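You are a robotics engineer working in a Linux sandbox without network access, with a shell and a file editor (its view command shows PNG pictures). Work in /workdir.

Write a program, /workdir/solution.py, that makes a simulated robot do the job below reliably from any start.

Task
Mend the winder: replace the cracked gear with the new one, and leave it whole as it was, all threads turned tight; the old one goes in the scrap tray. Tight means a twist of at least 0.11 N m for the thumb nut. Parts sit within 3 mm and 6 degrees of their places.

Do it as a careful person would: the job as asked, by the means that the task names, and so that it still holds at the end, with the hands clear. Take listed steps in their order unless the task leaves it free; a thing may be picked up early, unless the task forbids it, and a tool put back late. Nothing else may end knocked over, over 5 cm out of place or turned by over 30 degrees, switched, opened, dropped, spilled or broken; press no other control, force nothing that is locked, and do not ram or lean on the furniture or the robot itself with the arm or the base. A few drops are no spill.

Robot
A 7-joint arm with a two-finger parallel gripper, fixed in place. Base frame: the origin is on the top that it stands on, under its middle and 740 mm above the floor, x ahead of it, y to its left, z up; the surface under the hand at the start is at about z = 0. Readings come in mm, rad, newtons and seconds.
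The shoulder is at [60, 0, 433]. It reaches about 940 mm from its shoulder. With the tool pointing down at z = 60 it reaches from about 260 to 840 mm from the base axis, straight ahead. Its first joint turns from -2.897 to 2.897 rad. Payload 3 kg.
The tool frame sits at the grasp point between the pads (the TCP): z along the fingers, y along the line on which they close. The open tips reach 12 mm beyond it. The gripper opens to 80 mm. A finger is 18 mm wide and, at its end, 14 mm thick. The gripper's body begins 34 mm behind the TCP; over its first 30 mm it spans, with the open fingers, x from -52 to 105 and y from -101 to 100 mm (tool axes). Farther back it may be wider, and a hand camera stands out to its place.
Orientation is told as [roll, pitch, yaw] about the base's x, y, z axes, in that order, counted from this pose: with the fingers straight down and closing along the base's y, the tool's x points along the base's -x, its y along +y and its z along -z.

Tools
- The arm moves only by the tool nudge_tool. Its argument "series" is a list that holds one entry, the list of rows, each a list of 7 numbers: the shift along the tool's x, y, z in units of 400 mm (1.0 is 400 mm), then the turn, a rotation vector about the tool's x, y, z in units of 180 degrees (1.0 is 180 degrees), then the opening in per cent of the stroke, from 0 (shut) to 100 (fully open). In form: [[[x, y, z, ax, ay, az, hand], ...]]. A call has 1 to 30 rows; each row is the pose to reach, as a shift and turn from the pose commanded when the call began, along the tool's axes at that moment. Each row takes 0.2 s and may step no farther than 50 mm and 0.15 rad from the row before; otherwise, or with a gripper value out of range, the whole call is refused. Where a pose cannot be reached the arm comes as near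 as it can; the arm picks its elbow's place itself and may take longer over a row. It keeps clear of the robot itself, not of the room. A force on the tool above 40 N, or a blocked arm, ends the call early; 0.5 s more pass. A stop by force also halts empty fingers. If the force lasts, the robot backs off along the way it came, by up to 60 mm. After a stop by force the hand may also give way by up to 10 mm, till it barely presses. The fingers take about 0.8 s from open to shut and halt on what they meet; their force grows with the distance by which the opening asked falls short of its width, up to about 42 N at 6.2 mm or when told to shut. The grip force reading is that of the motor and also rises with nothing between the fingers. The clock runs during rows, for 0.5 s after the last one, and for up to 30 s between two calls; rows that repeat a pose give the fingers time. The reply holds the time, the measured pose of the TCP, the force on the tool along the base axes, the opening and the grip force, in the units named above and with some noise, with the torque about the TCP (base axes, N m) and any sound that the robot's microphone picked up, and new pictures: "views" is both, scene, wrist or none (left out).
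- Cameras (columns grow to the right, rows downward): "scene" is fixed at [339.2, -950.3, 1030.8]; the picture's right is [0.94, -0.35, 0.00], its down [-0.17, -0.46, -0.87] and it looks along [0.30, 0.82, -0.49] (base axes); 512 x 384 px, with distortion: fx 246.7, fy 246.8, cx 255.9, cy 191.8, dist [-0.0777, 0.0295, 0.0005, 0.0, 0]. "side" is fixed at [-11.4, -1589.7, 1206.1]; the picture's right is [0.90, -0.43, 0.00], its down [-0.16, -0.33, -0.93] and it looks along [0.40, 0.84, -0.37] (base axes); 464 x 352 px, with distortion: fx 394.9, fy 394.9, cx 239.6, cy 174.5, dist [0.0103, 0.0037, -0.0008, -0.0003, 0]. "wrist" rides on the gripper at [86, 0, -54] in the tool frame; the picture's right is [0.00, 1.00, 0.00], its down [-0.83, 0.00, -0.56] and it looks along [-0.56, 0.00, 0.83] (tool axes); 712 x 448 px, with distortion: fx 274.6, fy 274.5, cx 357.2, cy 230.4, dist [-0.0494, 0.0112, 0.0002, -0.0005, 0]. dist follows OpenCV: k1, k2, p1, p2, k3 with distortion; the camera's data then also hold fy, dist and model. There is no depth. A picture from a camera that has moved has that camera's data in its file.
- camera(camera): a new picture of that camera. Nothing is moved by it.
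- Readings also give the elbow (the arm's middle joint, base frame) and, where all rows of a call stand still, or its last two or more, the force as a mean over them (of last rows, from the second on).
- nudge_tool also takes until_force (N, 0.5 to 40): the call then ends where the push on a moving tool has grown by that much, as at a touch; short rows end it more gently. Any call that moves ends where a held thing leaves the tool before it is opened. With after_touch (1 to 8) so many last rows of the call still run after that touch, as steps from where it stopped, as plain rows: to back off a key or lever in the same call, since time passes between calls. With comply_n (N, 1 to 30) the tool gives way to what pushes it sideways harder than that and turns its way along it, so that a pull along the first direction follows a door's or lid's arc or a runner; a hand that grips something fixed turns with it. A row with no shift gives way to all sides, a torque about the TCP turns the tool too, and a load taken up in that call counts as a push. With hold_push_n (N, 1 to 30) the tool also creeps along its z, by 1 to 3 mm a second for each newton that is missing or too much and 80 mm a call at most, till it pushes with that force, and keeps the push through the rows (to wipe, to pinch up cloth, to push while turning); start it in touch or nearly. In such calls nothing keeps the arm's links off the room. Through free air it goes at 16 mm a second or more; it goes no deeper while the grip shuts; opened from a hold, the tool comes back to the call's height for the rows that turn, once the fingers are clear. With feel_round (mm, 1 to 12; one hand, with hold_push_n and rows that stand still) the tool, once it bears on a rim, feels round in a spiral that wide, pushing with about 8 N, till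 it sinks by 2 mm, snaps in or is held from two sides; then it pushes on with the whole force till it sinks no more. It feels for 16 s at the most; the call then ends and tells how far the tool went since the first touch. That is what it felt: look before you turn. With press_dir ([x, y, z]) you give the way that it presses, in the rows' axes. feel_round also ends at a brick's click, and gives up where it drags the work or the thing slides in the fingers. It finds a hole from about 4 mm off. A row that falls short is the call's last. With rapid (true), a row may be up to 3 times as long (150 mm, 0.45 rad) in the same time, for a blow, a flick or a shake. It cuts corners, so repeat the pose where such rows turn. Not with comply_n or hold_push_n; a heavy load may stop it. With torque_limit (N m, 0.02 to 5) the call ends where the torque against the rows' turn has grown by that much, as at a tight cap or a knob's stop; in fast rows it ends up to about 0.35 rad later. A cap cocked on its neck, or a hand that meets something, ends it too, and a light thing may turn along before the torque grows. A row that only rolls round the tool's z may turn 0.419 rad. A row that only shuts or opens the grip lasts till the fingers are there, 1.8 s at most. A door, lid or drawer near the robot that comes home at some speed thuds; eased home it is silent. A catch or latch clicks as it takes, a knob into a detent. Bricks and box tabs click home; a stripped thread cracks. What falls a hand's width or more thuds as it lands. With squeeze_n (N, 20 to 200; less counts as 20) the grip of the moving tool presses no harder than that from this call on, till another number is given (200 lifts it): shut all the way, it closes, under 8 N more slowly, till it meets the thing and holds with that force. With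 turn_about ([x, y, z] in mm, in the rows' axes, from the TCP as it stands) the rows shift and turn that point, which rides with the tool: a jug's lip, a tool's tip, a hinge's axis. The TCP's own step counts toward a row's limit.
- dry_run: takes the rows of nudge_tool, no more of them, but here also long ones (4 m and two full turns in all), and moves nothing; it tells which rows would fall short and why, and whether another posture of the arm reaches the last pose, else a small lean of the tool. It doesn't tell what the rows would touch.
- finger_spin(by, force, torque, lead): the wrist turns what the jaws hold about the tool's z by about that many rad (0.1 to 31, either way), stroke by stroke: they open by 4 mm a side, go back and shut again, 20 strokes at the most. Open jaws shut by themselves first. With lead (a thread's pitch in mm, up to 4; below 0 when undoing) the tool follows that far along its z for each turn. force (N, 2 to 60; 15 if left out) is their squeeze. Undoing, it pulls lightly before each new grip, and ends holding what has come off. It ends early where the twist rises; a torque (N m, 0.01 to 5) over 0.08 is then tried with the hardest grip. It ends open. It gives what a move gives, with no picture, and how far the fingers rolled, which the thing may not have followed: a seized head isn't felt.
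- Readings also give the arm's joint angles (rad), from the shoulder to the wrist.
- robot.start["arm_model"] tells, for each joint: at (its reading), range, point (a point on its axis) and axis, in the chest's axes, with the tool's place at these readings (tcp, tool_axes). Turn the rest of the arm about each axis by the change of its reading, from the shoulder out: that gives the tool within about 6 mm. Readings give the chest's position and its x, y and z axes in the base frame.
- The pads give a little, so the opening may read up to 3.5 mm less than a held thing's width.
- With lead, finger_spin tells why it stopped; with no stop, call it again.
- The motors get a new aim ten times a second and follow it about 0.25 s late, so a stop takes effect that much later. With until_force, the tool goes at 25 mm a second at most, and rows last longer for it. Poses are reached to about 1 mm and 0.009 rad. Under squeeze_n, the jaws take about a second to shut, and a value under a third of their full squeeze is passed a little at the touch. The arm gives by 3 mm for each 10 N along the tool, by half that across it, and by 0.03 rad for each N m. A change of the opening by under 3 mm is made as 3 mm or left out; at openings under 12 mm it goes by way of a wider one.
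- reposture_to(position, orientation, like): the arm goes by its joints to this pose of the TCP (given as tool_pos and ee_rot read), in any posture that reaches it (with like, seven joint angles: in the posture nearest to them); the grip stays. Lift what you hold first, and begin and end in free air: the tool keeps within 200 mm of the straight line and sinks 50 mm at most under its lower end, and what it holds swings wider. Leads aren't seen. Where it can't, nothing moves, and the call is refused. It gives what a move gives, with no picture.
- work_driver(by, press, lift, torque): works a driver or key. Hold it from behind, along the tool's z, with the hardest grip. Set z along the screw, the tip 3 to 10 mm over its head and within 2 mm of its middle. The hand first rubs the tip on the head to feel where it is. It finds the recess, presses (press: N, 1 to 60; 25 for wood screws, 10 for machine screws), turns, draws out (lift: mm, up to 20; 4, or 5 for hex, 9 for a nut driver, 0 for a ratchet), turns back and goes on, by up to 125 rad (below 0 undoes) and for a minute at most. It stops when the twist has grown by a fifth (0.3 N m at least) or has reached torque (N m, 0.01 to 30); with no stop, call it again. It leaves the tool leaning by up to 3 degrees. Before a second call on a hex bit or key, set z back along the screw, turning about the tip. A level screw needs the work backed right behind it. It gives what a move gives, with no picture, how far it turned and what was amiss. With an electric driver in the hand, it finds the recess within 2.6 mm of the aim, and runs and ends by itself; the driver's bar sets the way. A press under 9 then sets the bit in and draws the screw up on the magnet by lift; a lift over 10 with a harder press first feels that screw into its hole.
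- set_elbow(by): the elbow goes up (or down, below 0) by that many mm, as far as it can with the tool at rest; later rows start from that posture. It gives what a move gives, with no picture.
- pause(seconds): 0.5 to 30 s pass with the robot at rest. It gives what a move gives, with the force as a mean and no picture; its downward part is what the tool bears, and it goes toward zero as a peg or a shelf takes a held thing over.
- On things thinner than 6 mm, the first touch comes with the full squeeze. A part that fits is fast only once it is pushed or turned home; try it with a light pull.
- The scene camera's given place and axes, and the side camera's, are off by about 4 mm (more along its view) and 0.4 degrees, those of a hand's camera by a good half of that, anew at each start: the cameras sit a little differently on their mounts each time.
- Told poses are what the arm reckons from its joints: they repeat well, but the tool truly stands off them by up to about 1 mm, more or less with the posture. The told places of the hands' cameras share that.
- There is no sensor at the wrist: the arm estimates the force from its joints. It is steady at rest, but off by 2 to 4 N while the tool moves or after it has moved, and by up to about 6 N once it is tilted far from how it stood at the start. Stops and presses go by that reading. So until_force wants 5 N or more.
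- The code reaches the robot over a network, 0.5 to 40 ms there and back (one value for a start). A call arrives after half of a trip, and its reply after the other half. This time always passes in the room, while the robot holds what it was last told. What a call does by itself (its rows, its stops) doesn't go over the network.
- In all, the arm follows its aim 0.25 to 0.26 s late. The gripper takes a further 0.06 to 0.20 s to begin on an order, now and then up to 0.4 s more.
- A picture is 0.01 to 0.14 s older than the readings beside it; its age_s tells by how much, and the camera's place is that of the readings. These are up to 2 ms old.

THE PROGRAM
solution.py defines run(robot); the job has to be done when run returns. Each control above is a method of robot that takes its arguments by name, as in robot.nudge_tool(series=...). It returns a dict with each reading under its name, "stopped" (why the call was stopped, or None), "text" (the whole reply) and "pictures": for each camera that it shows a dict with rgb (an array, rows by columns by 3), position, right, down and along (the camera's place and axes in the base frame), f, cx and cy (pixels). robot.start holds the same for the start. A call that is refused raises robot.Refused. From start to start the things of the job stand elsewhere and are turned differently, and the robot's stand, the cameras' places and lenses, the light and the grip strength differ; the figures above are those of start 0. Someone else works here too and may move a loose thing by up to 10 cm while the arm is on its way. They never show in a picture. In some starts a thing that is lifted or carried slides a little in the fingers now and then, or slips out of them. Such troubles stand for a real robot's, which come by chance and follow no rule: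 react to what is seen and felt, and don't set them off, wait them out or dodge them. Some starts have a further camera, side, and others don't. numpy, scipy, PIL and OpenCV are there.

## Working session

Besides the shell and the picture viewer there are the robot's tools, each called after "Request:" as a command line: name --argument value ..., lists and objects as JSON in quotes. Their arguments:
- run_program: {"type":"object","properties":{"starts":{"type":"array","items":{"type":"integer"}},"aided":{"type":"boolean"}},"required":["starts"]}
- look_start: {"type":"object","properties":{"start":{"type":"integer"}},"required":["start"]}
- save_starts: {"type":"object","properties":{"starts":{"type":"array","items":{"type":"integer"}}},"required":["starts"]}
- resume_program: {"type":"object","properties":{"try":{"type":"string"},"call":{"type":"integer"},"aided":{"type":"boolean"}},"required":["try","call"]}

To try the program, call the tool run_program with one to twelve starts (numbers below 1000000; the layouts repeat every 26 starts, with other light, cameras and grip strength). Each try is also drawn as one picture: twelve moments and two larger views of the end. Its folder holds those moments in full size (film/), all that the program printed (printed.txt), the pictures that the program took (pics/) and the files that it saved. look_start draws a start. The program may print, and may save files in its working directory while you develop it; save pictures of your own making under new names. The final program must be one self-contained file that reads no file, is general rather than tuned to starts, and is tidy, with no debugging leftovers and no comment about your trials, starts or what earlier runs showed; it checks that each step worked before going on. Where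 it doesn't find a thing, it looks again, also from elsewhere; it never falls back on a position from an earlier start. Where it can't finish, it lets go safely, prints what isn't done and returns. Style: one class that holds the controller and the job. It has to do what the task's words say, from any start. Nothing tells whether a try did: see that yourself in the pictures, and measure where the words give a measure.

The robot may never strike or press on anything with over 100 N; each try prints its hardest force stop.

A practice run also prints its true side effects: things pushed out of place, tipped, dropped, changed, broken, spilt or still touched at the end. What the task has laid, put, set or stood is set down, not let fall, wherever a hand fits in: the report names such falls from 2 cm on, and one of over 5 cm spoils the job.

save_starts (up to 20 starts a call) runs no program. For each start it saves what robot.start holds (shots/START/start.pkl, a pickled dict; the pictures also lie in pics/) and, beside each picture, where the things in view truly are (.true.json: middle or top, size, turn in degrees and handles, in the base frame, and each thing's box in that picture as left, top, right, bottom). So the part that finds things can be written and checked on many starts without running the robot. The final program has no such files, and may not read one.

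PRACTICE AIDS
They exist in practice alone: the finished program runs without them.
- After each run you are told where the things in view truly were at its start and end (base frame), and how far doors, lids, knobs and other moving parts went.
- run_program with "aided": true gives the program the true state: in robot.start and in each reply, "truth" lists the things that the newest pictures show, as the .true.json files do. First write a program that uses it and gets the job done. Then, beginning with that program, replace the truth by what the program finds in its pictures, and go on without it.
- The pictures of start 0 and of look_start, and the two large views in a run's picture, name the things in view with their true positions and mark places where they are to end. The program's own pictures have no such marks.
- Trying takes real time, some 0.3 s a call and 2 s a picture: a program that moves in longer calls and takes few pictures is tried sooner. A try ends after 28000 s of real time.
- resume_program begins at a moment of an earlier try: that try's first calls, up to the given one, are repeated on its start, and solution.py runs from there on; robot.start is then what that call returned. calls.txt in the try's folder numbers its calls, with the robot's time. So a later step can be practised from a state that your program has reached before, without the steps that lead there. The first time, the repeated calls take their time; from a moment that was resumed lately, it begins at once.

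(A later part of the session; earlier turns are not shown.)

```bash
cd /workdir && sed -n 1,420p src/d_job.py
```

```text
class WinderMender:
    """Drives the arm, keeps track of the things on the table and does the job."""

    def __init__(self, robot):
        self.robot = robot
        self.mount = np.eye(4)
        self.opening = 80.0
        self.held = None
        self.in_hand = None
        self.lost = None
        self.things = known_things()
        self.seats = {}
        self.heading = None
        self.threaded = True
        self.table = np.zeros(MAP_POINTS.shape[:2], bool)
        self.clutter = np.zeros(MAP_POINTS.shape[:2], np.float32)
        self.take_reading(robot.start)

    # Moving

    def take_reading(self, reply):
        self.reply = reply
        self.tool = pose(reply['tool_pos'], Rotation.from_euler('xyz', reply['ee_rot']).as_matrix() @ DOWN)
        if self.held:
            self.things[self.held].pose = self.tool @ self.in_hand
            if reply['finger_gap'] < self.things[self.held].width - 6:
                self.lost, self.held = self.held, None
                raise Trouble(f'the {self.lost} slipped out of the fingers')

    def row(self, offset=np.eye(4)):
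        """A row for a pose that is given in the tool's frame."""
        spin = Rotation.from_matrix(offset[:3, :3]).as_rotvec()
        return [float(value) for value in (*offset[:3, 3] / 400, *spin / np.pi, self.opening / 0.8)]

    def send(self, rows, **options):
        """Runs rows and tells whether they were stopped."""
        self.take_reading(self.robot.nudge_tool(series=[rows], **options))
        return bool(self.reply['stopped'])

    def follow(self, poses, **options):
        for first in range(0, len(poses), 20):
            back = np.linalg.inv(self.tool)
            if self.send([self.row(back @ target) for target in poses[first:first + 20]], **options):
                return True
        return False

    def move(self, target, step=30, **options):
        """Goes straight to a pose and tells whether it was stopped on the way."""
        distance, angle = apart(self.tool, target)
        count = int(max(distance / step, angle / 0.13)) + 1
        spin = Rotation.from_matrix(target[:3, :3] @ self.tool[:3, :3].T).as_rotvec()
        return self.follow([pose(self.tool[:3, 3] + share * (target[:3, 3] - self.tool[:3, 3]),
                                 turn(share * spin) @ self.tool[:3, :3])
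                            for share in np.arange(1, count + 1) / count], **options)

    def rise(self, height, step=20, **options):
        return self.move(raised(self.tool, height), step, **options)

    def travel(self, target):
        """Goes to a pose round the robot and over all that stands in the way; a load is kept low."""
        heights, underside, step = self.relief(), self.underside(), 18 if self.held else 35
        start, end = to_polar(self.tool), to_polar(target)
        change = np.abs(end - start)
        length = np.linalg.norm([change[0], change[1] * max(start[0], end[0]), change[2]])
        count = int(max(length / step, (np.linalg.norm(change[3:]) + change[1]) / 0.13)) + 1
        path = np.linspace(start, end, 4 * count + 1)
        least = np.array([point[2] + 22 - clearance(heights, from_polar(point), underside) for point in path])
        kept = [0, -1] if self.held else slice(None)
        least[kept] = np.maximum(least, path[:, 2])[kept]
        order = np.arange(len(path))
        path[:, 2] = (least - np.maximum(np.abs(order[:, None] - order) - 3, 0) * step / 6).max(1)
        stopped = path[0, 2] > start[2] + 1 and self.rise(path[0, 2] - start[2])
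        stopped = stopped or self.follow([from_polar(point) for point in path[4::4]]) or self.move(target, 15)
        if stopped or apart(self.tool, target)[0] > 8:
            raise Trouble('the arm did not get through')

    def grip(self, opening):
        self.opening = opening
        self.send([self.row()] * 2)

    def can_reach(self, *targets):
        ends = [to_polar(target) for target in (self.tool, *targets)]
        path = np.concatenate([np.linspace(start, end, 6)[1:] for start, end in zip(ends, ends[1:])])
        rows = [self.row(np.linalg.inv(self.tool) @ from_polar(point)) for point in path]
        return not self.robot.dry_run(series=[rows]).get('would fall short')

    # The map

    def placed(self, *left_out):
        return [thing for name, thing in self.things.items() if thing.pose is not None and name not in left_out]

    def relief(self, *left_out):
        """The heights of all that stands on the table, widened by a margin."""
        heights = height_map(self.placed(self.held, *left_out) + [STAND])
        return cv2.dilate(np.maximum(heights, self.clutter), cv2.getStructuringElement(cv2.MORPH_ELLIPSE, (5, 5)))

    def room(self, *left_out):
        """For each place on the table, how far it is to the next thing or edge."""
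        return distance_to(~self.table | (height_map(self.placed(self.held, *left_out) + [STAND]) > 0))

    def underside(self):
        """The low points of the hand and its load, in the tool's frame."""
        gap = self.reply['finger_gap']
        points = [HAND_UNDERSIDE, [(x, side * (gap / 2 + y), 12) for x in (-9, 9) for y in (0, 14) for side in (-1, 1)]]
        if self.held:
            corners = corners_of(Record(shape=self.things[self.held].shape, pose=np.eye(4)))
            points += [apply(self.in_hand, corners * [share, share, 1]) for share in (0.3, 0.65, 1)]
        return np.concatenate(points)

    def chart_table(self, views):
        """Marks the table's free top, and counts what else stands on it as a steep obstacle."""
        seen, free = np.zeros_like(self.table), height_map(self.placed()) > 0
        shaded = np.zeros_like(seen)
        for view in views:
            pixels = project(view, MAP_POINTS)
            inside = sample((~hidden(view, [])).astype(np.float32), pixels, 0) > 0.99
            plain = sample((~hidden(view, self.placed() + [STAND])).astype(np.float32), pixels, 0) > 0.99
            free |= plain & (sample(likeness(view, STUFF['table']), pixels, 0) > 0.35)
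            shaded |= inside & ~plain
            seen |= plain
        free = cv2.medianBlur((free | shaded & ~seen).astype(np.uint8), 5)
        labels = cv2.connectedComponents(free)[1]
        self.table = labels == read_map(labels, self.things['winder'].pose[:3, 3])
        span = cv2.fillConvexPoly(np.zeros_like(free), cv2.convexHull(cv2.findNonZero(self.table.astype(np.uint8))), 1)
        self.clutter = np.minimum(2.5 * distance_to(self.table | ~seen), 280).astype(np.float32) * span

    # Seeing

    def look(self):
        self.send([self.row()], views='wrist')
        fingers = Record(shape=finger_shape(self.reply['finger_gap']), pose=self.tool)
        return make_view(self.reply['pictures']['wrist'], self.mount, [fingers])

    def overview(self, point, height=SURVEY_HEIGHT):
        """Looks steeply down on a point."""
        radius, bearing = np.clip(radius_of(point) + 20, 300, 680), np.clip(bearing_of(point), -1.7, 1.7)
        self.travel(hand_pose(point_at(radius, bearing, height), bearing, np.interp(radius, (300, 680), (-0.55, -0.15))))
        return self.look()

    def overviews(self):
        """Views of the whole table, the nearest first."""
        points = [point_at(radius, bearing, 0) for radius, count in ((330, 4), (640, 5))
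                  for bearing in np.linspace(-1.35, 1.35, count)]
        while points:
            nearest = np.argmin([np.linalg.norm(point[:2] - self.tool[:2, 3]) for point in points])
            yield self.overview(points.pop(nearest))

    def measure(self, name, views, spread=RESTING, guess=None, reaches=(8, 4, 2, 2)):
        """Fits a thing to pictures, from a guess and from the poses that are easily taken for it."""
        thing = self.things[name]
        guess = thing.pose if guess is None else guess
        guesses = [guess]
        if name == 'crank' and name != self.held and self.on_axle(name, guess):
            seat = upright(self.seats[name][:3, 3], yaw_of(guess))
            guesses, spread = [seat @ tipped(angle) for angle in (0.07, 0.25, 0.43, 0.6)], LOOSE
        elif name in RIPPLE and reaches[0] > 2:
            guesses.append(guess @ upright((0, 0, 0), RIPPLE[name] / 2))
        elif name == 'bobbin':
            spread = (*spread[:5], 1e-4)
        results = [fit(views, Record(shape=thing.shape, pose=start), self.placed(name), spread, reaches)
                   for start in guesses]
        return max(results, key=lambda result: result.match + 0.03 * (result is results[0]))

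    def on_axle(self, name, place):
        return name in self.seats and np.linalg.norm((place - self.seats[name])[:2, 3]) < 5

    def square_up(self, view):
        """The new gear's teeth tell its yaw but for whole teeth; the square on its hub tells those."""
        gear = self.things['new gear']
        around = self.placed('new gear') + [Record(shape=gear.shape[:2], pose=gear.pose)]
        square = [solid('steel', gear.shape[2].points), gear.shape[3]]
        poses = [gear.pose @ upright((0, 0, 0), teeth * np.pi / 20) for teeth in range(-5, 5)]
        gear.pose = max(poses, key=lambda guess: fit([view], Record(shape=square, pose=guess), around,
                                                     (0.3,) * 3 + (1e-3,) * 3, (2, 2)).match)

    def seek(self, name, view, middle, radius):
        """Searches a picture for a thing that stands on the table."""
        thing = self.things[name]
        turns = {'tray': 48, 'crank': 36, 'winder': 72, 'nut': 2}.get(name, 1)
        yaws = np.arange(turns) * 2 * np.pi / thing.symmetry / turns
        results = [self.measure(name, [view], RESTING, peak.pose, (10, 6, 3, 2))
                   for peak in sweep(view, thing.shape, np.eye(4), middle, radius, yaws)]
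        return max(results, key=lambda result: result.match, default=Record(match=0, pose=None))

    def locate(self, name):
        """Measures a thing where it was last, or else searches for it."""
        view = self.look()
        result = self.measure(name, [view])
        if result.match < FOUND:
            self.search(name, [view])
        else:
            self.things[name].pose = result.pose

    def search(self, name, views=()):
        """Looks for a thing round its last place, then from higher up, then all over the table."""
        thing = self.things[name]
        place = thing.pose[:3, 3]
        for view in chain(views, (self.overview(place, height) for height in (260, SURVEY_HEIGHT)), self.overviews()):
            result = self.seek(name, view, view.camera[:3, 3], 1.2 * view.camera[2, 3])
            if result.match >= FOUND:
                thing.pose = result.pose
                return
        raise Trouble(f'the {name} was not found')

    def measure_load(self):
        """Measures how the held part sits in the fingers."""
        name, view = self.held, self.look()
        thing = self.things[name]
        result = self.measure(name, [view], LOOSE, reaches=(12, 8, 4, 2, 2))
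        if result.match < FOUND:
            raise Trouble(f'the {name} does not sit well in the fingers')
        thing.pose = result.pose
        if name == 'new gear':
            self.square_up(view)
        self.in_hand = np.linalg.inv(self.tool) @ thing.pose
        return view

    def survey(self):
        """Looks over the table from above till the winder, the new gear and the tray are found."""
        self.grip(80)
        self.rise(max(SURVEY_HEIGHT - self.tool[2, 3], 0))
        missing, views, fresh = ['winder', 'new gear', 'tray'], [], self.overviews()
        for number in range(20):
            if number == len(views):
                views += islice(fresh, 1)
            for view in views[number:number + 1]:
                for name in list(missing):
                    glimpse = self.seek(name, view, view.camera[:3, 3], 550)
                    if glimpse.match > 0.6 * FOUND:
                        views.append(self.overview(glimpse.pose[:3, 3]))
                        result = self.seek(name, views[-1], glimpse.pose[:3, 3], 120)
                        if result.match >= FOUND:
                            self.things[name].pose = result.pose
                            missing.remove(name)
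            if not missing:
                return self.chart_table(views)
        raise Trouble(f'the {missing[0]} was not found')

    def study_winder(self):
        """Measures the winder, and with it the camera's true place on the hand, from several sides."""
        winder = self.things['winder']
        winder.pose = upright([*winder.pose[:2, 3], 0], yaw_of(winder.pose))
        above = apply(winder.pose, [-35, 0, 180])
        self.heading = min(yaw_of(winder.pose) + np.array([0, np.pi]),
                           key=lambda heading: abs(to_polar(hand_pose(above, heading))[5] - 0.3))
        views = []
        for swing, lean in ((0, -0.45), (-0.8, 0), (0, 0.1), (0.8, 0)):
            self.travel(hand_pose(above, self.heading + swing, lean))
            views.append(self.look())
        result = fit(views, winder, self.placed('winder'), (6, 6, 0.01, 1e-4, 1e-4, 0.1), (12, 8, 4, 2, 2), self.mount)
        if result.match < FOUND:
            raise Trouble('the winder could not be measured')
        self.mount, winder.pose = result.mount, None
        self.things['plate'].pose = self.things['guide'].pose = result.pose
        for name in FITTED:
            self.things[name].pose = result.pose @ at_rest(name, self.things[name].seat)
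        for name, thing in self.things.items():
            if hasattr(thing, 'seat'):
                self.seats[name] = upright(apply(result.pose, thing.seat), yaw_of(result.pose))

    # Taking and putting

    def plan_grasp(self, name, goals):
        """The easiest pose of the hand at a part from which it can also be brought to one of its goals."""
        thing, heights = self.things[name], self.relief(name)
        plans = []
        for heading in thing.headings:
            for lean in thing.leans:
                hold = hand_pose(thing.grasp - [0, 0, 6 * lean], heading, lean)
                grasp, ends = thing.pose @ hold, [goal @ hold for goal in goals]
                costs = [effort(heights, end) for end in ends]
                plans.append((effort(heights, grasp) + min(costs), grasp, ends[np.argmin(costs)]))
        for _, grasp, end in sorted(plans, key=lambda plan: plan[0])[:25]:
            if self.can_reach(backed(grasp, 60), grasp, raised(grasp, 60), raised(end, 60), end):
                return grasp
        raise Trouble(f'the {name} is out of reach')

    def hover(self, name):
        """How far the hand stands back from a grasp, to see the part with the fingers well clear of it."""
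        thing = self.things[name]
        return corners_of(thing)[:, 2].max() - apply(thing.pose, thing.grasp)[2] + 45

    def pick(self, name, goals):
        thing = self.things[name]
        self.grip(thing.width + 24)
        for _ in range(4):
            if name == 'new gear' and radius_of(thing.pose[:3, 3]) > REACH:
                self.draw_nearer(name)
            grasp, expected = self.plan_grasp(name, goals), thing.pose
            self.travel(backed(grasp, self.hover(name)))
            self.locate(name)
            shift = apply(thing.pose, thing.grasp) - apply(expected, thing.grasp)
            if np.linalg.norm(shift) < 8 and self.close_in(name, pose(shift) @ grasp):
                break
        else:
            raise Trouble(f'the fingers did not get round the {name}')
        self.take_hold(name)
        self.lift_out(name)

    def close_in(self, name, grasp):
        """Puts the open fingers round a part and tells whether it is between them."""
        thing, hover = self.things[name], self.hover(name)
        if not (self.move(backed(grasp, hover - 28), 15) or self.move(grasp, 4, until_force=8)):
            result = self.measure(name, [self.look()])
            shift = apply(result.pose, thing.grasp) - apply(thing.pose, thing.grasp)
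            if result.match >= FOUND and np.linalg.norm(shift) < 5:
                thing.pose, miss = result.pose, grasp[:3, 3] + shift - self.tool[:3, 3]
                if np.linalg.norm(miss[:2]) > 0.8:
                    self.move(pose(miss) @ self.tool)
                return True
        self.move(backed(grasp, hover), 15)
        return False

    def take_hold(self, name):
        thing = self.things[name]
        self.grip(0)
        if abs(self.reply['finger_gap'] - thing.width) > 4:
            raise Trouble(f'the fingers missed the {name}')
        self.held, self.in_hand = name, np.linalg.inv(self.tool) @ thing.pose
        self.measure_load()

    def lift_out(self, name):
        """Lifts the load straight off its axle, or off the table and out from under the stand."""
        thing, seat = self.things[name], self.seats[name]
        position = thing.pose[:3, 3]
        if self.on_axle(name, thing.pose):
            if tilt_of(thing.pose) > 0.04:
                self.bring(upright([*seat[:2, 3], max(position[2], seat[2, 3] + 2)], yaw_of(thing.pose)), 1.5)
            for _ in range(3):
                if not self.rise(seat[2, 3] + thing.entry + 8 - thing.pose[2, 3], 3, until_force=15):
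                    return
            raise Trouble(f'the {name} does not come off')
        self.rise(15, 5)
        away = off_stand(position)
        short = np.linalg.norm(corners_of(thing)[:, :2] - position[:2], axis=1).max() + 20 - np.linalg.norm(away)
        if short > 0:
            self.move(pose(away / np.linalg.norm(away) * short) @ self.tool, 8)

    def carry(self, goals, height):
        """Brings the load over the easiest of its goals; returns that goal and the view from there."""
        for _ in range(3):
            heights, to_tool = self.relief(), np.linalg.inv(self.in_hand)
            ranked = sorted(goals, key=lambda goal: effort(heights, goal @ to_tool))
            goal = next((goal for goal in ranked[:12]
                         if self.can_reach(raised(goal @ to_tool, height), goal @ to_tool)), None)
            if goal is None:
                raise Trouble(f'the place for the {self.held} is out of reach')
            self.travel(raised(goal @ to_tool, height))
            view = self.measure_load()
            distance, angle = apart(self.things[self.held].pose, raised(goal, height))
            if distance < 8 and angle < 0.15:
                return goal, view
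        raise Trouble(f'the {self.held} keeps shifting in the fingers')

    def bring(self, goal, step=10, **options):
        """Moves the load straight to a pose and tells whether it was stopped on the way."""
        return self.move(goal @ np.linalg.inv(self.in_hand), step, **options)

    def let_go(self):
        name, self.held = self.held, None
        self.grip(self.things[name].width + 14)
        self.rise(self.hover(name), 12)

    def set_down(self, goal):
        """Lowers the load, which hangs over its goal, till it stands, and lets go of it."""
        name = self.held
        self.bring(raised(goal, 6), 4, until_force=8)
        self.bring(raised(goal, -4), 1, until_force=6)
        if self.things[name].pose[2, 3] - goal[2, 3] > 8:
            self.rise(30)
            raise Trouble(f'something is in the way of the {name}')
        self.let_go()
        self.things[name].pose = goal
        self.locate(name)

    def free_places(self, name):
        """Poses for a part on a patch of the table that is near the winder but clear of it and of all else."""
        points = MAP_POINTS[::2, ::2].reshape(-1, 3)
        to_axle, to_gear = (np.linalg.norm((points - place[:3, 3])[:, :2], axis=1)
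                            for place in (self.seats['new gear'], self.things['new gear'].pose))
        to_tall = read_map(distance_to(self.clutter > 40), points)
        shortfalls = (20 * (74 - read_map(self.room(name), points)), 20 * (150 - to_axle), 20 * (130 - to_tall),
                      8 * (np.abs(radius_of(points) - 490) - 190), 4 * (270 - to_gear))
        spot = points[np.argmin(to_axle + np.maximum(shortfalls, 0).sum(0))]
        corners = corners_of(Record(shape=self.things[name].shape, pose=np.eye(4)))
        middle = (corners.min(0) + corners.max(0)) / 2 * [1, 1, 0]
        return [upright(spot, yaw) @ pose(-middle) for yaw in np.arange(16) * np.pi / 8]

    def places_in_tray(self):
        """Poses for the gear on the tray's floor: in its middle, unless the stand overhangs that."""
        tray = self.things['tray'].pose
        spots = [apply(tray, [x, y, TRAY_FLOOR]) for x in (0, -11, 11) for y in (0, -11, 11)]
        spot = max(spots, key=lambda point: min(np.linalg.norm(off_stand(point)), 85))
        return [upright(spot, yaw) for yaw in np.arange(16) * np.pi / 8]

    def places_on_axle(self, name):
        """Poses for a part on the winder; the held nut's is the one from which a stroke begins."""
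        thing, seat = self.things[name], self.seats[name]
        if name == self.held == 'nut':
            return [upright(seat[:3, 3], yaw_of(thing.pose) + self.heading + SWING - heading_of(self.tool))]
        return [seat @ upright((0, 0, 0), 2 * np.pi * k / thing.symmetry) for k in range(thing.symmetry)]

    def draw_nearer(self, name):
        """Slides a gear that lies out of reach toward the robot, with the shut fingers pressed on its face."""
        gear = self.things[name]
        for _ in range(4):
            self.overview(gear.pose[:3, 3], 200)
            self.locate(name)
            centre = gear.pose[:3, 3]
            if radius_of(centre) <= REACH:
                return self.grip(gear.width + 24)
            touch, way = self.plan_slide(name)
            self.grip(0)
            self.travel(raised(touch, 45))
            self.locate(name)
            if np.linalg.norm(gear.pose[:3, 3] - centre) > 6:
                continue
            self.move(raised(touch, 10), 10)
            self.move(raised(touch, -6), 1.5, until_force=6)
            start = self.tool
```

```bash
cd /workdir && sed -n 420,900p src/d_job.py
```

```text
            start = self.tool
            self.move(pose(way) @ start, 4, hold_push_n=6, press_dir=self.down())
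            gear.pose = pose([*(self.tool - start)[:2, 3], 0]) @ gear.pose
            self.rise(60)
        raise Trouble(f'the {name} could not be drawn nearer')

    def plan_slide(self, name):
        """The hand's pose on the gear's face, and the shortest clear way from there to within reach."""
        centre, room, heights = self.things[name].pose[:3, 3], self.room(name), self.relief(name)
        bearing, plans = bearing_of(centre), []
        for angle in bearing + np.pi + np.linspace(-1.2, 1.2, 25):
            direction = np.array([np.cos(angle), np.sin(angle), 0])
            steps = np.arange(10, 260, 5)[:, None] * direction
            steps = steps[:np.argmax(np.append(radius_of(centre + steps) < REACH - 14, True)) + 1]
            for lean in (0.2, 0.35, 0.5):
                touch = hand_pose(centre + 44 * direction + [0, 0, 24 + 8 * lean], bearing, lean)
                tight = max(72 - read_map(room, centre + steps).min(), 0)
                low = max(3 - min(clearance(heights, pose(step) @ touch, HAND_UNDERSIDE) for step in steps), 0)
                plans.append((len(steps) + 5 * (tight + low) + 10 * lean, touch, steps[-1]))
        for _, touch, way in sorted(plans, key=lambda plan: plan[0])[:30]:
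            if self.can_reach(raised(touch, 45), raised(touch, -6)):
                return touch, way
        raise Trouble(f'the {name} is out of reach')

    # Fitting parts

    def align(self, name):
        """Brings the load to just over its axle and returns the pose in which it is to sit."""
        thing = self.things[name]
        goal, view = self.carry(self.places_on_axle(name), thing.entry + 8)
        if name == 'crank':
            square = self.measure('new gear', [view], reaches=(2, 2, 2)).pose
            goal = goal @ upright((0, 0, 0), wrap(yaw_of(square) - yaw_of(goal), np.pi / 2))
        self.bring(raised(goal, thing.entry + 3))
        return goal

    def down(self):
        """The way straight down, in the tool's axes."""
        return [float(share) for share in -self.tool[2, :3]]

    def feel_in(self, name, goal):
        """Works a part past what it rests on: round the end of its axle, or into the gear's teeth."""
        thing = self.things[name]
        if name == 'bobbin' and thing.pose[2, 3] - goal[2, 3] < 15:
            twists = [thing.pose @ upright((0, 0, 0), 0.2 * np.sin(phase)) for phase in np.linspace(0, 2 * np.pi, 20)]
            self.follow([twist @ np.linalg.inv(self.in_hand) for twist in twists], hold_push_n=5, press_dir=self.down())
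        else:
            self.send([self.row()] * 2, hold_push_n=6, press_dir=self.down(), feel_round=3)

    def slide_on(self, name):
        """Lowers the load onto its axle and lets go of it; the crank is not pressed, or it would tip."""
        thing, goal = self.things[name], self.align(name)
        for _ in range(4):
            height = thing.pose[2, 3] - goal[2, 3]
            self.rise(-height + (0.3 if name == 'crank' else -1.5), 1.5, until_force=7)
            self.measure_load()
            if self.is_seated(name, 1.5):
                break
            self.feel_in(name, goal)
        else:
            self.lift_out(name)
            raise Trouble(f'the {name} does not go onto its axle')
        self.let_go()
        self.locate(name)
        if not (tilt_of(thing.pose) < 0.28 if name == 'crank' else self.is_seated(name, 2)):
            raise Trouble(f'the {name} does not sit right')

    def is_seated(self, name, tolerance):
        place = self.things[name].pose
        return np.linalg.norm(place[:3, 3] - self.seats[name][:3, 3]) < tolerance and tilt_of(place) < 0.1

    # The nut

    def reach_nut(self, side):
        """Puts the open fingers round the nut on its stud, with the camera to one side of the bobbin."""
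        nut, heading = self.things['nut'], self.heading + side * SWING
        self.grip(nut.width + 11)
        self.travel(hand_pose(apply(nut.pose, nut.grasp) + [0, 0, 30], heading))
        self.locate('nut')
        if self.move(hand_pose(apply(nut.pose, nut.grasp), heading), 4, until_force=8):
            raise Trouble('the fingers did not get round the nut')
        self.locate('nut')
        nut.pose = upright(nut.pose[:3, 3], yaw_of(nut.pose))

    def swing_to(self, side):
        """The turn about the tool's axis that takes the hand to one side of the bobbin."""
        return wrap(heading_of(self.tool) - self.heading - side * SWING)

    def rolling(self, angle, step, lead=0.0):
        """Rows that turn the hand about its own axis and leave its aim where it is, but for a thread's lead."""
        count = int(abs(angle) / step) + 1
        return [self.row(upright((0, 0, lead * share / (2 * np.pi)), share))
                for share in angle * np.arange(1, count + 1) / count]

    def regrip_nut(self, side, squeeze=FULL_SQUEEZE):
        """Takes the nut afresh, by the pair of flats that lies nearest to one end of the stroke."""
        nut, angle = self.things['nut'], self.swing_to(0.8 * side)
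        angle += wrap(heading_of(self.tool) - angle - yaw_of(nut.pose) - nut.headings[0], 2 * np.pi / nut.symmetry)
        self.opening = nut.width + 11
        rows = [self.row()] + self.rolling(angle, 0.4) + [self.row(upright((0, 0, 0), angle))]
        self.opening = 0
        self.send(rows + [self.row(upright((0, 0, 0), angle))], squeeze_n=squeeze)
        if abs(self.reply['finger_gap'] - nut.width) > 4:
            raise Trouble('the fingers missed the nut')

    def turn_nut(self, angle, step, **options):
        """Turns the gripped nut along its thread, tighter if angle is positive; tells whether it was stopped."""
        nut, before = self.things['nut'], self.tool
        stopped = self.send(self.rolling(angle, step, PITCH), **options)
        if not self.held:
            turned = yaw_of(np.linalg.inv(before) @ self.tool)
            nut.pose = nut.pose @ upright((0, 0, -PITCH * turned / (2 * np.pi)), -turned)
        return stopped

    def nut_is_free(self):
        """Pulls lightly at the nut; if it stays, the hand goes back."""
        height = self.tool[2, 3]
        self.send([self.row(pose([0, 0, -3.5]))] * 2)
        if self.tool[2, 3] - height > 1.6:
            return True
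        self.send([self.row(pose([0, 0, 3.5]))])
        return False

    def unscrew_nut(self):
        nut = self.things['nut']
        self.reach_nut(-1)
        for _ in range(MOST_STROKES):
            self.regrip_nut(-1)
            self.turn_nut(self.swing_to(1), 0.4)
            if nut.pose[2, 3] - self.seats['nut'][2, 3] > nut.entry / 2 and self.nut_is_free():
                self.threaded, nut.pose = False, raised(nut.pose, 3)
                self.take_hold('nut')
                return self.lift_out('nut')
        raise Trouble('the nut does not come off')

    def start_nut(self):
        """Sets the held nut on its stud and turns it till the thread has caught."""
        nut, goal = self.things['nut'], self.align('nut')
        for attempt in range(4):
            self.bring(raised(goal, nut.entry - 6), 1, until_force=6)
            if attempt:
                self.feel_in('nut', goal)
            self.turn_nut(self.swing_to(-1), 0.13, torque_limit=TIGHT)
            if not self.nut_is_free():
                self.held, self.threaded = None, True
                return
            self.bring(raised(goal, nut.entry + 2))
        raise Trouble('the thread does not catch')

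    def measure_nut(self):
        """Lets go of the nut on its stud, and measures it from beside the bobbin."""
        self.grip(self.things['nut'].width + 11)
        self.send(self.rolling(self.swing_to(1), 0.3))
        self.locate('nut')

    def pull_tight(self):
        """Turns the nut in small steps and tells whether it came to hold the wanted twist."""
        self.regrip_nut(1)
        slack = self.reply['ft_torque'][2]
        for _ in range(20):
            self.turn_nut(0.025, 0.1)
            twist = self.reply['ft_torque'][2] - slack
            if twist > TIGHT:
                print(f'The nut holds a twist of {twist:.2f} N m.')
                return True
        return False

    def tighten_nut(self):
        """Runs the nut down its stud in a light grip, which would slip before it harmed the thread."""
        self.reach_nut(1)
        for _ in range(MOST_STROKES):
            self.regrip_nut(1, LIGHT_SQUEEZE)
            if self.turn_nut(self.swing_to(-1), 0.2, torque_limit=0.7 * TIGHT):
                self.measure_nut()
                if self.is_seated('nut', 1.5) and self.pull_tight():
                    self.measure_nut()
                    return self.rise(60)
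        raise Trouble('the nut does not get tight')

    # The job

    def put_aside(self, name):
        if self.held != name:
            if name == 'nut' and self.threaded:
                self.unscrew_nut()
            else:
                self.pick(name, self.free_places(name))
        self.set_down(self.carry(self.free_places(name), 32)[0])

    def scrap(self, name):
        tray = self.things['tray']
        if self.held != name:
            self.pick(name, self.places_in_tray())
        expected, (goal, _) = tray.pose, self.carry(self.places_in_tray(), 32)
        self.locate('tray')
        if np.linalg.norm(tray.pose[:3, 3] - expected[:3, 3]) > 5:
            raise Trouble('the tray has been moved')
        self.set_down(goal)

    def refit(self, name):
        if self.held != name:
            self.pick(name, self.places_on_axle(name))
        self.slide_on(name)

    def screw_on(self, name):
        if not self.threaded:
            if self.held != name:
                self.pick(name, self.places_on_axle(name))
            self.start_nut()
        self.tighten_nut()

    def inspect(self):
        """Checks from two sides that every part sits in its place, and that the old gear lies in the tray."""
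        views = []
        for swing in (-0.8, 0.8):
            self.travel(hand_pose(apply(self.things['plate'].pose, [-20, 0, 170]), self.heading + swing))
            views.append(self.look())
        for name in ('new gear', 'bobbin', 'crank', 'nut'):
            result = self.measure(name, views, LOOSE)
            self.things[name].pose = result.pose
            if result.match < FOUND or not self.is_seated(name, 3):
                raise Trouble(f'the {name} is not in its place')
        self.overview(self.things['tray'].pose[:3, 3], 260)
        self.locate('cracked gear')
        inside = np.linalg.inv(self.things['tray'].pose) @ self.things['cracked gear'].pose
        if np.abs(inside[:2, 3]).max() > 25:
            raise Trouble('the cracked gear is not in the tray')

    def steps(self):
        return [('find the things', self.survey), ('measure the winder', self.study_winder),
                ('take the nut off', self.put_aside, 'nut'), ('take the crank off', self.put_aside, 'crank'),
                ('take the bobbin off', self.put_aside, 'bobbin'), ('scrap the old gear', self.scrap, 'cracked gear'),
                ('fit the new gear', self.refit, 'new gear'), ('fit the bobbin', self.refit, 'bobbin'),
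                ('fit the crank', self.refit, 'crank'), ('screw the nut on', self.screw_on, 'nut'),
                ('check the winder', self.inspect)]

    def attempt(self, step, *arguments):
        """Does a step, again if there is trouble, and tells whether it worked."""
        for _ in range(ATTEMPTS):
            try:
                self.recover()
                step(*arguments)
                return True
            except (Trouble, self.robot.Refused) as trouble:
                print(f'Trouble: {trouble}.')
        return False

    def recover(self):
        """Finds a part that has slipped out of the fingers."""
        if self.lost:
            self.grip(self.things[self.lost].width + 24)
            self.search(self.lost)
            self.lost = None

    def withdraw(self):
        """Sets down what is held and takes the hand clear."""
        self.lost = None
        if self.held:
            self.put_aside(self.held)
        self.grip(min(self.reply['finger_gap'] + 12, 80))
        self.rise(max(250 - self.tool[2, 3], 0))

    def mend(self):
        steps = self.steps()
        while steps and self.attempt(*steps[0][1:]):
            steps.pop(0)
        self.attempt(self.withdraw)
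        print('Not done: ' + ', '.join(step[0] for step in steps) + '.' if steps else 'The winder is mended.')


def run(robot):
    WinderMender(robot).mend()
```

```bash
cd /workdir && cat src/b_vis.py; cat dev/mk.sh dev/w0.py dev/run0.py dev/sm.py dev/last.sh dev/ed.py
```

```text
# Pictures

def tint(rgb):
    """Colour in a form that shade and exposure change little."""
    logs = np.log(np.asarray(rgb, np.float32) + 10)
    return logs - 0.7 * logs.mean(-1, keepdims=True)


TINTS = tint(list(COLOURS.values()))


def balance(rgb):
    """The picture with its exposure and colour cast set by the blue table top."""
    pixels = rgb[::4, ::4].reshape(-1, 3)
    red, green, blue = np.log(pixels + 10).T
    table = (np.abs(blue - red - 0.37) < 0.22) & (np.abs(green - (red + blue) / 2) < 0.07) & (green > 4.2)
    return rgb * (COLOURS['table'] / np.median(pixels[table], 0)).astype(np.float32) if table.mean() > 0.03 else rgb


def make_view(picture, mount, hand):
    """A picture with its camera; mount is the camera's offset from its told pose, hand what rides with it."""
    u, _, vt = np.linalg.svd(np.column_stack([picture[k] for k in ('right', 'down', 'along')]))
    told = pose(picture['position'], u @ vt)
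    rgb = balance(cv2.GaussianBlur(picture['rgb'].astype(np.float32), (0, 0), 0.6))
    return Record(told=told, camera=told @ mount, rgb=rgb, tint=tint(rgb), hand=hand,
                  focal=np.array([picture['f'], picture.get('fy', picture['f'])]),
                  centre=np.array([picture['cx'], picture['cy']]),
                  dist=np.array(picture.get('dist', np.zeros(5)), float))


def distort(view, flat):
    k1, k2, p1, p2, k3 = view.dist
    x, y = flat[..., 0], flat[..., 1]
    r2 = x * x + y * y
    gain = 1 + r2 * (k1 + r2 * (k2 + r2 * k3))
    return np.stack([x * gain + 2 * p1 * x * y + p2 * (r2 + 2 * x * x),
                     y * gain + 2 * p2 * x * y + p1 * (r2 + 2 * y * y)], -1)


def project(view, points):
    """Pixels of base-frame points; those far outside the lens's field land outside the picture."""
    local = (points - view.camera[:3, 3]) @ view.camera[:3, :3]
    flat = local[..., :2] / np.maximum(local[..., 2:], 1e-3)
    flat = np.where((np.abs(flat[..., :1]) < 1.7) & (np.abs(flat[..., 1:]) < 1.7), flat, 1.7)
    return distort(view, flat) * view.focal + view.centre


def rays(view, pixels):
    seen = (pixels - view.centre) / view.focal
    flat = seen.copy()
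    for _ in range(6):
        flat += seen - distort(view, flat)
    ways = np.column_stack([flat, np.ones(len(flat))]) @ view.camera[:3, :3].T
    return ways / np.linalg.norm(ways, axis=1, keepdims=True)


def in_picture(view, pixels, margin=0):
    return ((pixels >= margin) & (pixels <= np.array(view.rgb.shape[1::-1]) - 1 - margin)).all(-1)


def sample(image, pixels, outside=None):
    pixels = pixels.astype(np.float32)
    border = cv2.BORDER_REPLICATE if outside is None else cv2.BORDER_CONSTANT
    return cv2.remap(image, pixels[..., 0], pixels[..., 1], cv2.INTER_LINEAR, None, border, outside or 0)


def trace(origin, ways, things):
    """What rays from one point meet first: its stuff, the index of its thing (or -1) and its distance."""
    stuff, owner = np.full(len(ways), STUFF['table']), np.full(len(ways), -1)
    depth = np.full(len(ways), np.inf)
    for index, thing in enumerate(things):
        eye = apply(np.linalg.inv(thing.pose), origin)
        local = ways @ thing.pose[:3, :3]
        for body in thing.shape:
            offset = body.middle - eye
            near = np.nonzero((local @ offset) ** 2 > offset @ offset - body.radius ** 2)[0]
            if not len(near):
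                continue
            slope = local[near] @ body.planes[:, :3].T + 1e-12
            crossing = -(body.planes[:, :3] @ eye + body.planes[:, 3]) / slope
            enter = np.where(slope < 0, crossing, 0).max(1)
            first = (enter > 0) & (enter < np.where(slope > 0, crossing, np.inf).min(1)) & (enter < depth[near])
            near = near[first]
            stuff[near], owner[near], depth[near] = STUFF[body.stuff], index, enter[first]
    return stuff, owner, depth


def cast(view, pixels, things):
    return trace(view.camera[:3, 3], rays(view, pixels), things + view.hand)


def hidden(view, things):
    """A mask of the picture's pixels that show these things or the hand."""
    height, width = view.rgb.shape[:2]
    pixels = np.mgrid[2:width:4, 2:height:4].T.astype(float)
    met = (cast(view, pixels.reshape(-1, 2), things)[1] >= 0).reshape(pixels.shape[:2]).astype(np.uint8)
    mask = cv2.resize(cv2.dilate(met, np.ones((3, 3))), (width, height), interpolation=cv2.INTER_NEAREST) > 0
    mask[int(view.centre[1] + 0.5 * view.focal[1]):] = True
    return mask


def likeness(view, stuff):
    """For each pixel, how well (0 to 1) it agrees with a stuff's colour rather than with a rival's."""
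    def agreement(kind):
        miss = view.tint - TINTS[kind]
        shade = miss.mean(-1)
        colourful = np.linalg.norm(TINTS[kind] - TINTS[kind].mean())
        hue = ((miss - shade[..., None]) ** 2).sum(-1) / (0.05 + 0.2 * colourful) ** 2
        return np.exp(-(hue + (shade / 0.11) ** 2) / 2)

    rivals = [STUFF['tray'], STUFF['white']] if stuff == STUFF['table'] else [STUFF['table']]
    own = agreement(stuff)
    return (own / (own + sum(agreement(kind) for kind in rivals) + 0.08)).astype(np.float32)


def top_view(thing):
    """Spots spread over a thing as seen from above, and over the table round it, in groups by stuff."""
    extent = np.linalg.norm(corners_of(thing)[:, :2], axis=1).max()
    cell = extent / 24
    ways = np.column_stack([np.mgrid[-40:41, -40:41].reshape(2, -1).T * cell, np.full(81 * 81, -1e4)])
    ways /= np.linalg.norm(ways, axis=1, keepdims=True)
    stuff, owner, depth = trace(np.array([0, 0, 1e4]), ways, [thing])
    points = ways * np.where(owner < 0, -1e4 / ways[:, 2], depth)[:, None] + [0, 0, 1e4]
    away = cv2.distanceTransform((owner < 0).reshape(81, 81).astype(np.uint8), cv2.DIST_L2, 3).ravel() * cell
    wanted = (owner >= 0) | (np.abs(away - 6 - 0.09 * extent) < 2 + 0.02 * extent)
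    groups = {}
    for kind in set(stuff):
        spots = points[wanted & (stuff == kind)]
        if len(spots) > 0.06 * (owner >= 0).sum() or kind == STUFF['table']:
            groups[kind] = spots[np.random.default_rng(0).permutation(len(spots))[:40]]
    return groups, extent


def sweep(view, shape, rest, middle, radius, yaws):
    """The poses near middle, made from the pose rest by a turn and a shift, that the colours bear out best."""
    groups, extent = top_view(Record(shape=shape, pose=rest))
    cell = max(min(extent / 10, 6), radius / 110)
    pad, half = int((1.15 * extent + 10) / cell) + 2, int(radius / cell)
    grid = np.mgrid[-half - pad:half + pad + 1, -half - pad:half + pad + 1].transpose(1, 2, 0) * cell + middle[:2]
    mask, layers, pixels = hidden(view, []), {}, {}
    for stuff, spots in groups.items():
        image = np.where(mask, np.float32(0.3), likeness(view, stuff))
        for level in set(np.round(spots[:, 2] / 6)):
            if level not in pixels:
                pixels[level] = project(view, np.dstack([grid, np.full(grid.shape[:2], 6 * level)]))
            layers[stuff, level] = sample(image, pixels[level], 0.3)
    size = 2 * half + 1
    scores = np.ones((len(yaws), size, size), np.float32)
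    for score, yaw in zip(scores, yaws):
        for stuff, spots in groups.items():
            cells = np.round(spots @ turn([0, 0, yaw]).T / [cell, cell, 6]).astype(int)
            score *= (sum(layers[stuff, level][pad + i:pad + i + size, pad + j:pad + j + size]
                          for i, j, level in cells) / len(cells)) ** (1 / len(groups))
    peaks = []
    for _ in range(3):
        k, i, j = np.unravel_index(scores.argmax(), scores.shape)
        peaks.append(Record(score=scores[k, i, j], pose=upright([*grid[pad + i, pad + j], 0], yaws[k]) @ rest))
        scores[:, np.linalg.norm(grid - grid[pad + i, pad + j], axis=2)[pad:-pad, pad:-pad] < extent] = 0
    return [peak for peak in peaks if peak.score > 0.42]


def outline(view, things, index, spacing=3.0):
    """Points on the visible borders between one thing's stuffs and what lies beside them."""
    thing = things[index]
    eye = np.append(apply(np.linalg.inv(thing.pose), view.camera[:3, 3]), 1)
    ends, middles, stuff = [], [], []
    for body in thing.shape:
        front = body.sides @ eye > 0
        rim = body.ends[front[:, 0] != front[:, 1]]
        ends.append(body.points[rim])
        middles += [body.middle] * len(rim)
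        stuff += [STUFF[body.stuff]] * len(rim)
    ends = np.concatenate(ends)
    spans = np.linalg.norm(ends[:, 1] - ends[:, 0], axis=1) * view.focal[0]
    spans /= np.linalg.norm(ends.mean(1) - eye[:3], axis=1) * spacing
    counts = np.ceil(spans).astype(int)
    edge = np.repeat(np.arange(len(ends)), counts)
    share = (np.arange(len(edge)) - (np.cumsum(counts) - counts)[edge] + 0.5) / counts[edge]
    way = ends[edge, 1] - ends[edge, 0]
    points = ends[edge, 0] + way * share[:, None]
    pixels = project(view, apply(thing.pose, points))
    tangent = (project(view, apply(thing.pose, points + 0.01 * way)) - pixels) * 100 / counts[edge, None]
    length = np.linalg.norm(tangent, axis=1) + 1e-9
    normals = tangent[:, ::-1] * [1, -1] / length[:, None]
    inward = project(view, apply(thing.pose, 0.95 * points + 0.05 * np.array(middles)[edge])) - pixels
    normals *= -np.sign((inward * normals).sum(1))[:, None]
    keep = np.nonzero(in_picture(view, pixels, 4) & (length > 0.4))[0]
    beside = np.concatenate([pixels[keep] + k * normals[keep] for k in (-1.0, 1.5)])
    (inner, outer), (owner, neighbour), _ = (x.reshape(2, -1) for x in cast(view, beside, things))
    seen = (owner == index) & (inner == np.array(stuff)[edge][keep]) & (outer != inner) & (neighbour < len(things))
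    keep = keep[seen]
    return Record(points=points[keep], normals=normals[keep], weights=np.minimum(length[keep] / spacing, 1),
                  inner=inner[seen], outer=outer[seen])


def find_edges(view, pixels, border, reach):
    """How far along each normal an edge lies, and how plain it is (0 to 1).

    The expected change of colour counts most; in glare or shade any other change has to do.
    """
    steps = np.arange(-reach - 3, reach + 3.1, 0.5)
    track = pixels[:, None] + steps[None, :, None] * border.normals[:, None]
    tints, colours = sample(view.tint, track), sample(view.rgb, track)
    expected = TINTS[border.outer] - TINTS[border.inner]
    size = np.linalg.norm(expected, axis=1, keepdims=True)
    change = tints[:, 8:-4] - tints[:, 4:-8]
    along, strength = (change * (expected / size)[:, None]).sum(2), np.linalg.norm(change, axis=2)
    across = np.sqrt(np.maximum(strength ** 2 - along ** 2, 0))
    score = np.maximum((along - 0.5 * across) / size, 0.3 * strength / (strength + 0.08))
    best = np.argmax(score * (1 - 0.3 * (steps[6:-6] / reach) ** 2), 1)
    rows = np.arange(len(best))
    window = colours[rows[:, None], best[:, None] + np.arange(1, 12)]
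    contrast = window[:, 8] - window[:, 2]
    slope = np.maximum((np.diff(window, axis=1) * contrast[:, None]).sum(2), 0) ** 2
    slope *= np.hanning(14)[2:-2] ** 0.5
    shift = slope @ np.arange(-2.25, 2.3, 0.5) / (slope.sum(1) + 1e-9)
    return steps[best + 6] + shift, np.clip((score[rows, best] - 0.09) / 0.12, 0, 1)


def fit(views, thing, others, spread, reaches=(8, 4, 2, 2), mount=None):
    """Moves a thing (and the camera's mount, if given) till its outline lies on the pictures' edges.

    spread is the freedom round its present pose: three shifts and three turns, in base axes.
    Returns the pose, the share of the outline that was found there, and the mount.
    """
    thing = Record(shape=thing.shape, pose=thing.pose)
    spreads = np.concatenate([spread, [1e-6] * 6 if mount is None else [2.5] * 3 + [0.006] * 3])
    total = np.zeros(12)
    for reach in reaches:
        terms = []
        for view in views:
            border = outline(view, [thing] + others, 0)
            if len(border.points):
                pixels = project(view, apply(thing.pose, border.points))
                offset, plain = find_edges(view, pixels, border, reach)
                terms.append((view, border, pixels + offset[:, None] * border.normals, plain))
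        for tolerance in np.array([1.0, 0.7, 0.5, 0.5]) * (reach + 1):
            normal, pull = np.diag(spreads ** -2.0), -total / spreads ** 2
            found, sought = 0, 8
            for view, border, edges, plain in terms:
                points = apply(thing.pose, border.points)
                pixels = project(view, points)
                slopes = np.column_stack([((project(view, points + 0.1 * axis) - pixels) * border.normals).sum(1) * 10
                                          for axis in np.eye(3)])
                miss = ((edges - pixels) * border.normals).sum(1)
                eye, axes = view.camera[:3, 3], view.camera[:3, :3]
                rows = np.hstack([slopes, np.cross(points - thing.pose[:3, 3], slopes),
                                  -slopes @ axes, -np.cross(points - eye, slopes) @ axes])
                weights = border.weights * plain * np.maximum(1 - (miss / tolerance) ** 2, 0) ** 2
                normal += rows.T @ (rows * weights[:, None])
                pull += rows.T @ (miss * weights)
                found += (border.weights * plain)[np.abs(miss) < 1].sum()
                sought += border.weights.sum()
            step = np.linalg.solve(normal, pull)
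            total += step
            thing.pose = pose(thing.pose[:3, 3] + step[:3], turn(step[3:6]) @ thing.pose[:3, :3])
            if mount is not None:
                mount = mount @ pose(step[6:9], turn(step[9:]))
                for view in views:
                    view.camera = view.told @ mount
    return Record(pose=thing.pose, match=found / sought, mount=mount)


#!/bin/bash
cd /workdir; cat src/[a-d]_*.py > solution.py
[ "$1" = clean ] || cat dev/w0.py dev/${1:-run0}.py >> solution.py
python -m py_compile solution.py


# ---- development wrapper
import pickle, time, os, glob, traceback, sys
np.set_printoptions(precision=2, suppress=True, linewidth=200)
LOG = open('log.txt', 'w', buffering=1)
def log(*a): print(*a, file=LOG)
def show(p): return 'None' if p is None else f'({p[0,3]:.1f},{p[1,3]:.1f},{p[2,3]:.1f} y{np.degrees(yaw_of(p)):.1f} t{np.degrees(tilt_of(p)):.1f})'
LIMIT = [900]; VERBOSE = [0]
class Counting:
    def __init__(s, robot, n): s.r = robot; s.n = n; s.start = robot.start; s.Refused = robot.Refused
    def __getattr__(s, name):
        def call(**kw):
            s.n += 1
            if s.n > LIMIT[0]: raise SystemExit('too many calls')
            r = getattr(s.r, name)(**kw)
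            if VERBOSE[0] and name != 'dry_run':
                log(f'   <{s.n}> t{r["time"]:.1f} n{len(kw.get("series", [[]])[0])}', r['tool_pos'], 'yaw %.1f' % np.degrees(r['ee_rot'][2]), 'gap', r['finger_gap'], 'F', r['force'], 'T', r['ft_torque'][2], 'grip', r['grip_force'], str(r.get('stopped') or '')[:60])
            elif name != 'dry_run' and (r.get('stopped') or any(w in r['text'] for w in ('short', 'sound', 'heard', 'thud', 'click', 'crack'))):
                log(f'   [{s.n}] {name}', {k: v for k, v in kw.items() if k != 'series'}, 'STOP' if r.get('stopped') else '', ' | '.join(x for x in r['text'].split('\n') if not x.startswith(('chest', 'elbow', 'joint', 'stops so', 'time', 'grip_f', 'ee_rot', 'pict')))[:200])
            return r
        return call
class Dev(WinderMender):
    def log(self, *a): log(f'[{self.robot.n} t{self.reply["time"]:.0f}]', *a)
    def truth(self, name):
        name = {'nut': 'thumb nut', 'tray': 'scrap tray', 'winder': 'cracked gear'}.get(name, name)
        for t in self.reply.get('truth') or []:
            if t['name'] == name: return f"true {t.get('centre', t.get('top'))} y{t['yaw']} t{t.get('tilt')}"
        return ''
    def look(self):
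        view = super().look()
        pickle.dump(dict(pic=self.reply['pictures']['wrist'], tool=self.tool, gap=self.reply['finger_gap'], mount=self.mount, truth=self.reply.get('truth'),
                         poses={n: t.pose for n, t in self.things.items()}, held=self.held), open(f'v{self.robot.n:03d}.pkl', 'wb'))
        view.number = self.robot.n
        return view
    def measure(self, name, views, spread=RESTING, guess=None, reaches=(8, 4, 2, 2)):
        r = super().measure(name, views, spread, guess, reaches)
        g = self.things[name].pose if guess is None else guess
        if not getattr(self, 'quiet', 0): self.log(f'  measure {name} v{views[0].number} {r.match:.2f}', show(r.pose), 'moved', r.pose[:3, 3] - g[:3, 3], self.truth(name))
        return r
    def seek(self, name, view, *a, **k):
        self.quiet = 1; r = super().seek(name, view, *a, **k); self.quiet = 0
        self.log(f'  seek {name} v{view.number} {r.match:.2f}', show(r.pose), self.truth(name))
        return r
    def plan_grasp(self, name, goals):
        g = super().plan_grasp(name, goals); self.log('  grasp', name, to_polar(g)); return g
    def attempt(self, step, *a):
        def logged(*a):
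            try: step(*a)
            except (Trouble, self.robot.Refused) as e:
                self.log('TROUBLE', e); raise
        t = time.process_time()
        ok = super().attempt(logged, *a)
        names = [s[1:] for s in self.steps()]
        if ok and (step, *a) in names:
            self.save(names.index((step, *a))); log('   cpu', round(time.process_time() - t, 1), 'mount', self.mount[:3, 3])
        return ok
    first = 0
    def pull_tight(self):
        VERBOSE[0] = 1; r = super().pull_tight(); VERBOSE[0] = 0
        return r
    def let_go(self):
        self.log('  let go', self.held, show(self.things[self.held].pose), self.reply['force'], self.reply['ft_torque'], self.reply['joint angles'])
        super().let_go()
    def save(self, k):
        pickle.dump(dict(step=k, n=self.robot.n, time=self.reply['time'], state={a: v for a, v in self.__dict__.items() if a not in ('robot', 'reply', 'things')},
                         poses={n: t.pose for n, t in self.things.items()}), open(f'state{k}.pkl', 'wb'))
        self.log(f'=== step {k} done')
def revive(robot):
    m = Dev(Counting(robot, 0)); k = 0
    if robot.start['time'] > 0:
        start = os.getcwd().split('_')[-1]
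        for f in sorted(glob.glob(f'/workdir/runs/*_{start}/state*.pkl'), reverse=True):
            d = pickle.load(open(f, 'rb'))
            if abs(d['time'] - robot.start['time']) < 1.5 and np.linalg.norm(d['state']['tool'][:3, 3] - robot.start['tool_pos']) < 3:
                m.__dict__.update(d['state']); k = d['step'] + 1; m.robot.n = d['n']
                for n, p in d['poses'].items(): m.things[n].pose = p
                print('revived', f); break
        else: raise SystemExit('no state')
    return m, k
def force_state(robot, f, n=0):
    m = Dev(Counting(robot, n)); d = pickle.load(open('/workdir/runs/' + f, 'rb'))
    m.__dict__.update(d['state'])
    for k, p in d['poses'].items(): m.things[k].pose = p
    m.take_reading(robot.start); m.opening = robot.start['finger_gap']
    return m
def run(robot):
    m, first = revive(robot)
    steps = m.steps()[first:]
    while steps and m.attempt(*steps[0][1:]): steps.pop(0)
    m.attempt(m.withdraw)
    print('LEFT', [s[0] for s in steps]); m.log('LEFT', [s[0] for s in steps])
"summary of the latest n runs"
import sys,glob,re,os
n=int(sys.argv[1]) if len(sys.argv)>1 else 1
for d in sorted(glob.glob('/workdir/runs/[0-9]*'))[-n:]:
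    if not os.path.exists(d+'/log.txt'): print(d,'no log'); continue
    L=open(d+'/log.txt').read().split('\n')
    steps=[re.search(r't(\d+)',l).group(1) for l in L if '=== step' in l]
    ms=sorted((float(m.group(3)),m.group(1),m.group(2)) for l in L for m in [re.search(r'measure (.*?) (v\d+) (\d\.\d+)',l)] if m)
    print('##',os.path.basename(d),'steps',' '.join(steps),'| low',' '.join(f'{b[:7]}:{c}:{a}' for a,b,c in ms[:4]))
    for l in L:
        if 'TROUBLE' in l or 'LEFT' in l or 'passed its limit' in l or 'short' in l or 'thud' in l or ('seek' in l and float(re.search(r' t(\d+)\]',l).group(1))>60): print('    ',l[:210])
    print('    ',open(d+'/printed.txt').read().strip()[-300:].replace('\n',' / '))
#!/bin/bash
cd /workdir/runs; cut -c1-${2:-230} $(ls -d [0-9]*${1:+_start$1} | tail -1)/log.txt
def sub(f,a,b,n=1):
    f='/workdir/src/'+f if not f.startswith('/') else f
    s=open(f).read()
    assert s.count(a)>=1,('missing',a)
    assert n!=1 or s.count(a)==1,('many',a)
    open(f,'w').write(s.replace(a,b))
def fn(f,name,text):
    "replace a def (method or function) by text"
    import re
    f='/workdir/src/'+f; s=open(f).read()
    m=re.search(r'^( *)def '+name+r'\(',s,re.M); ind=m.group(1)
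    e=re.search(r'^'+(r' {0,%d}'%len(ind))+r'[^ \n]',s[m.end():].split('\n',1)[1],re.M)
    end=len(s) if e is None else m.end()+len(s[m.end():].split('\n',1)[0])+1+e.start()
    old=s[m.start():end]; gap=old[len(old.rstrip('\n')):]
    open(f,'w').write(s[:m.start()]+(text.strip('\n')+gap if text.strip() else '')+s[end:])
```

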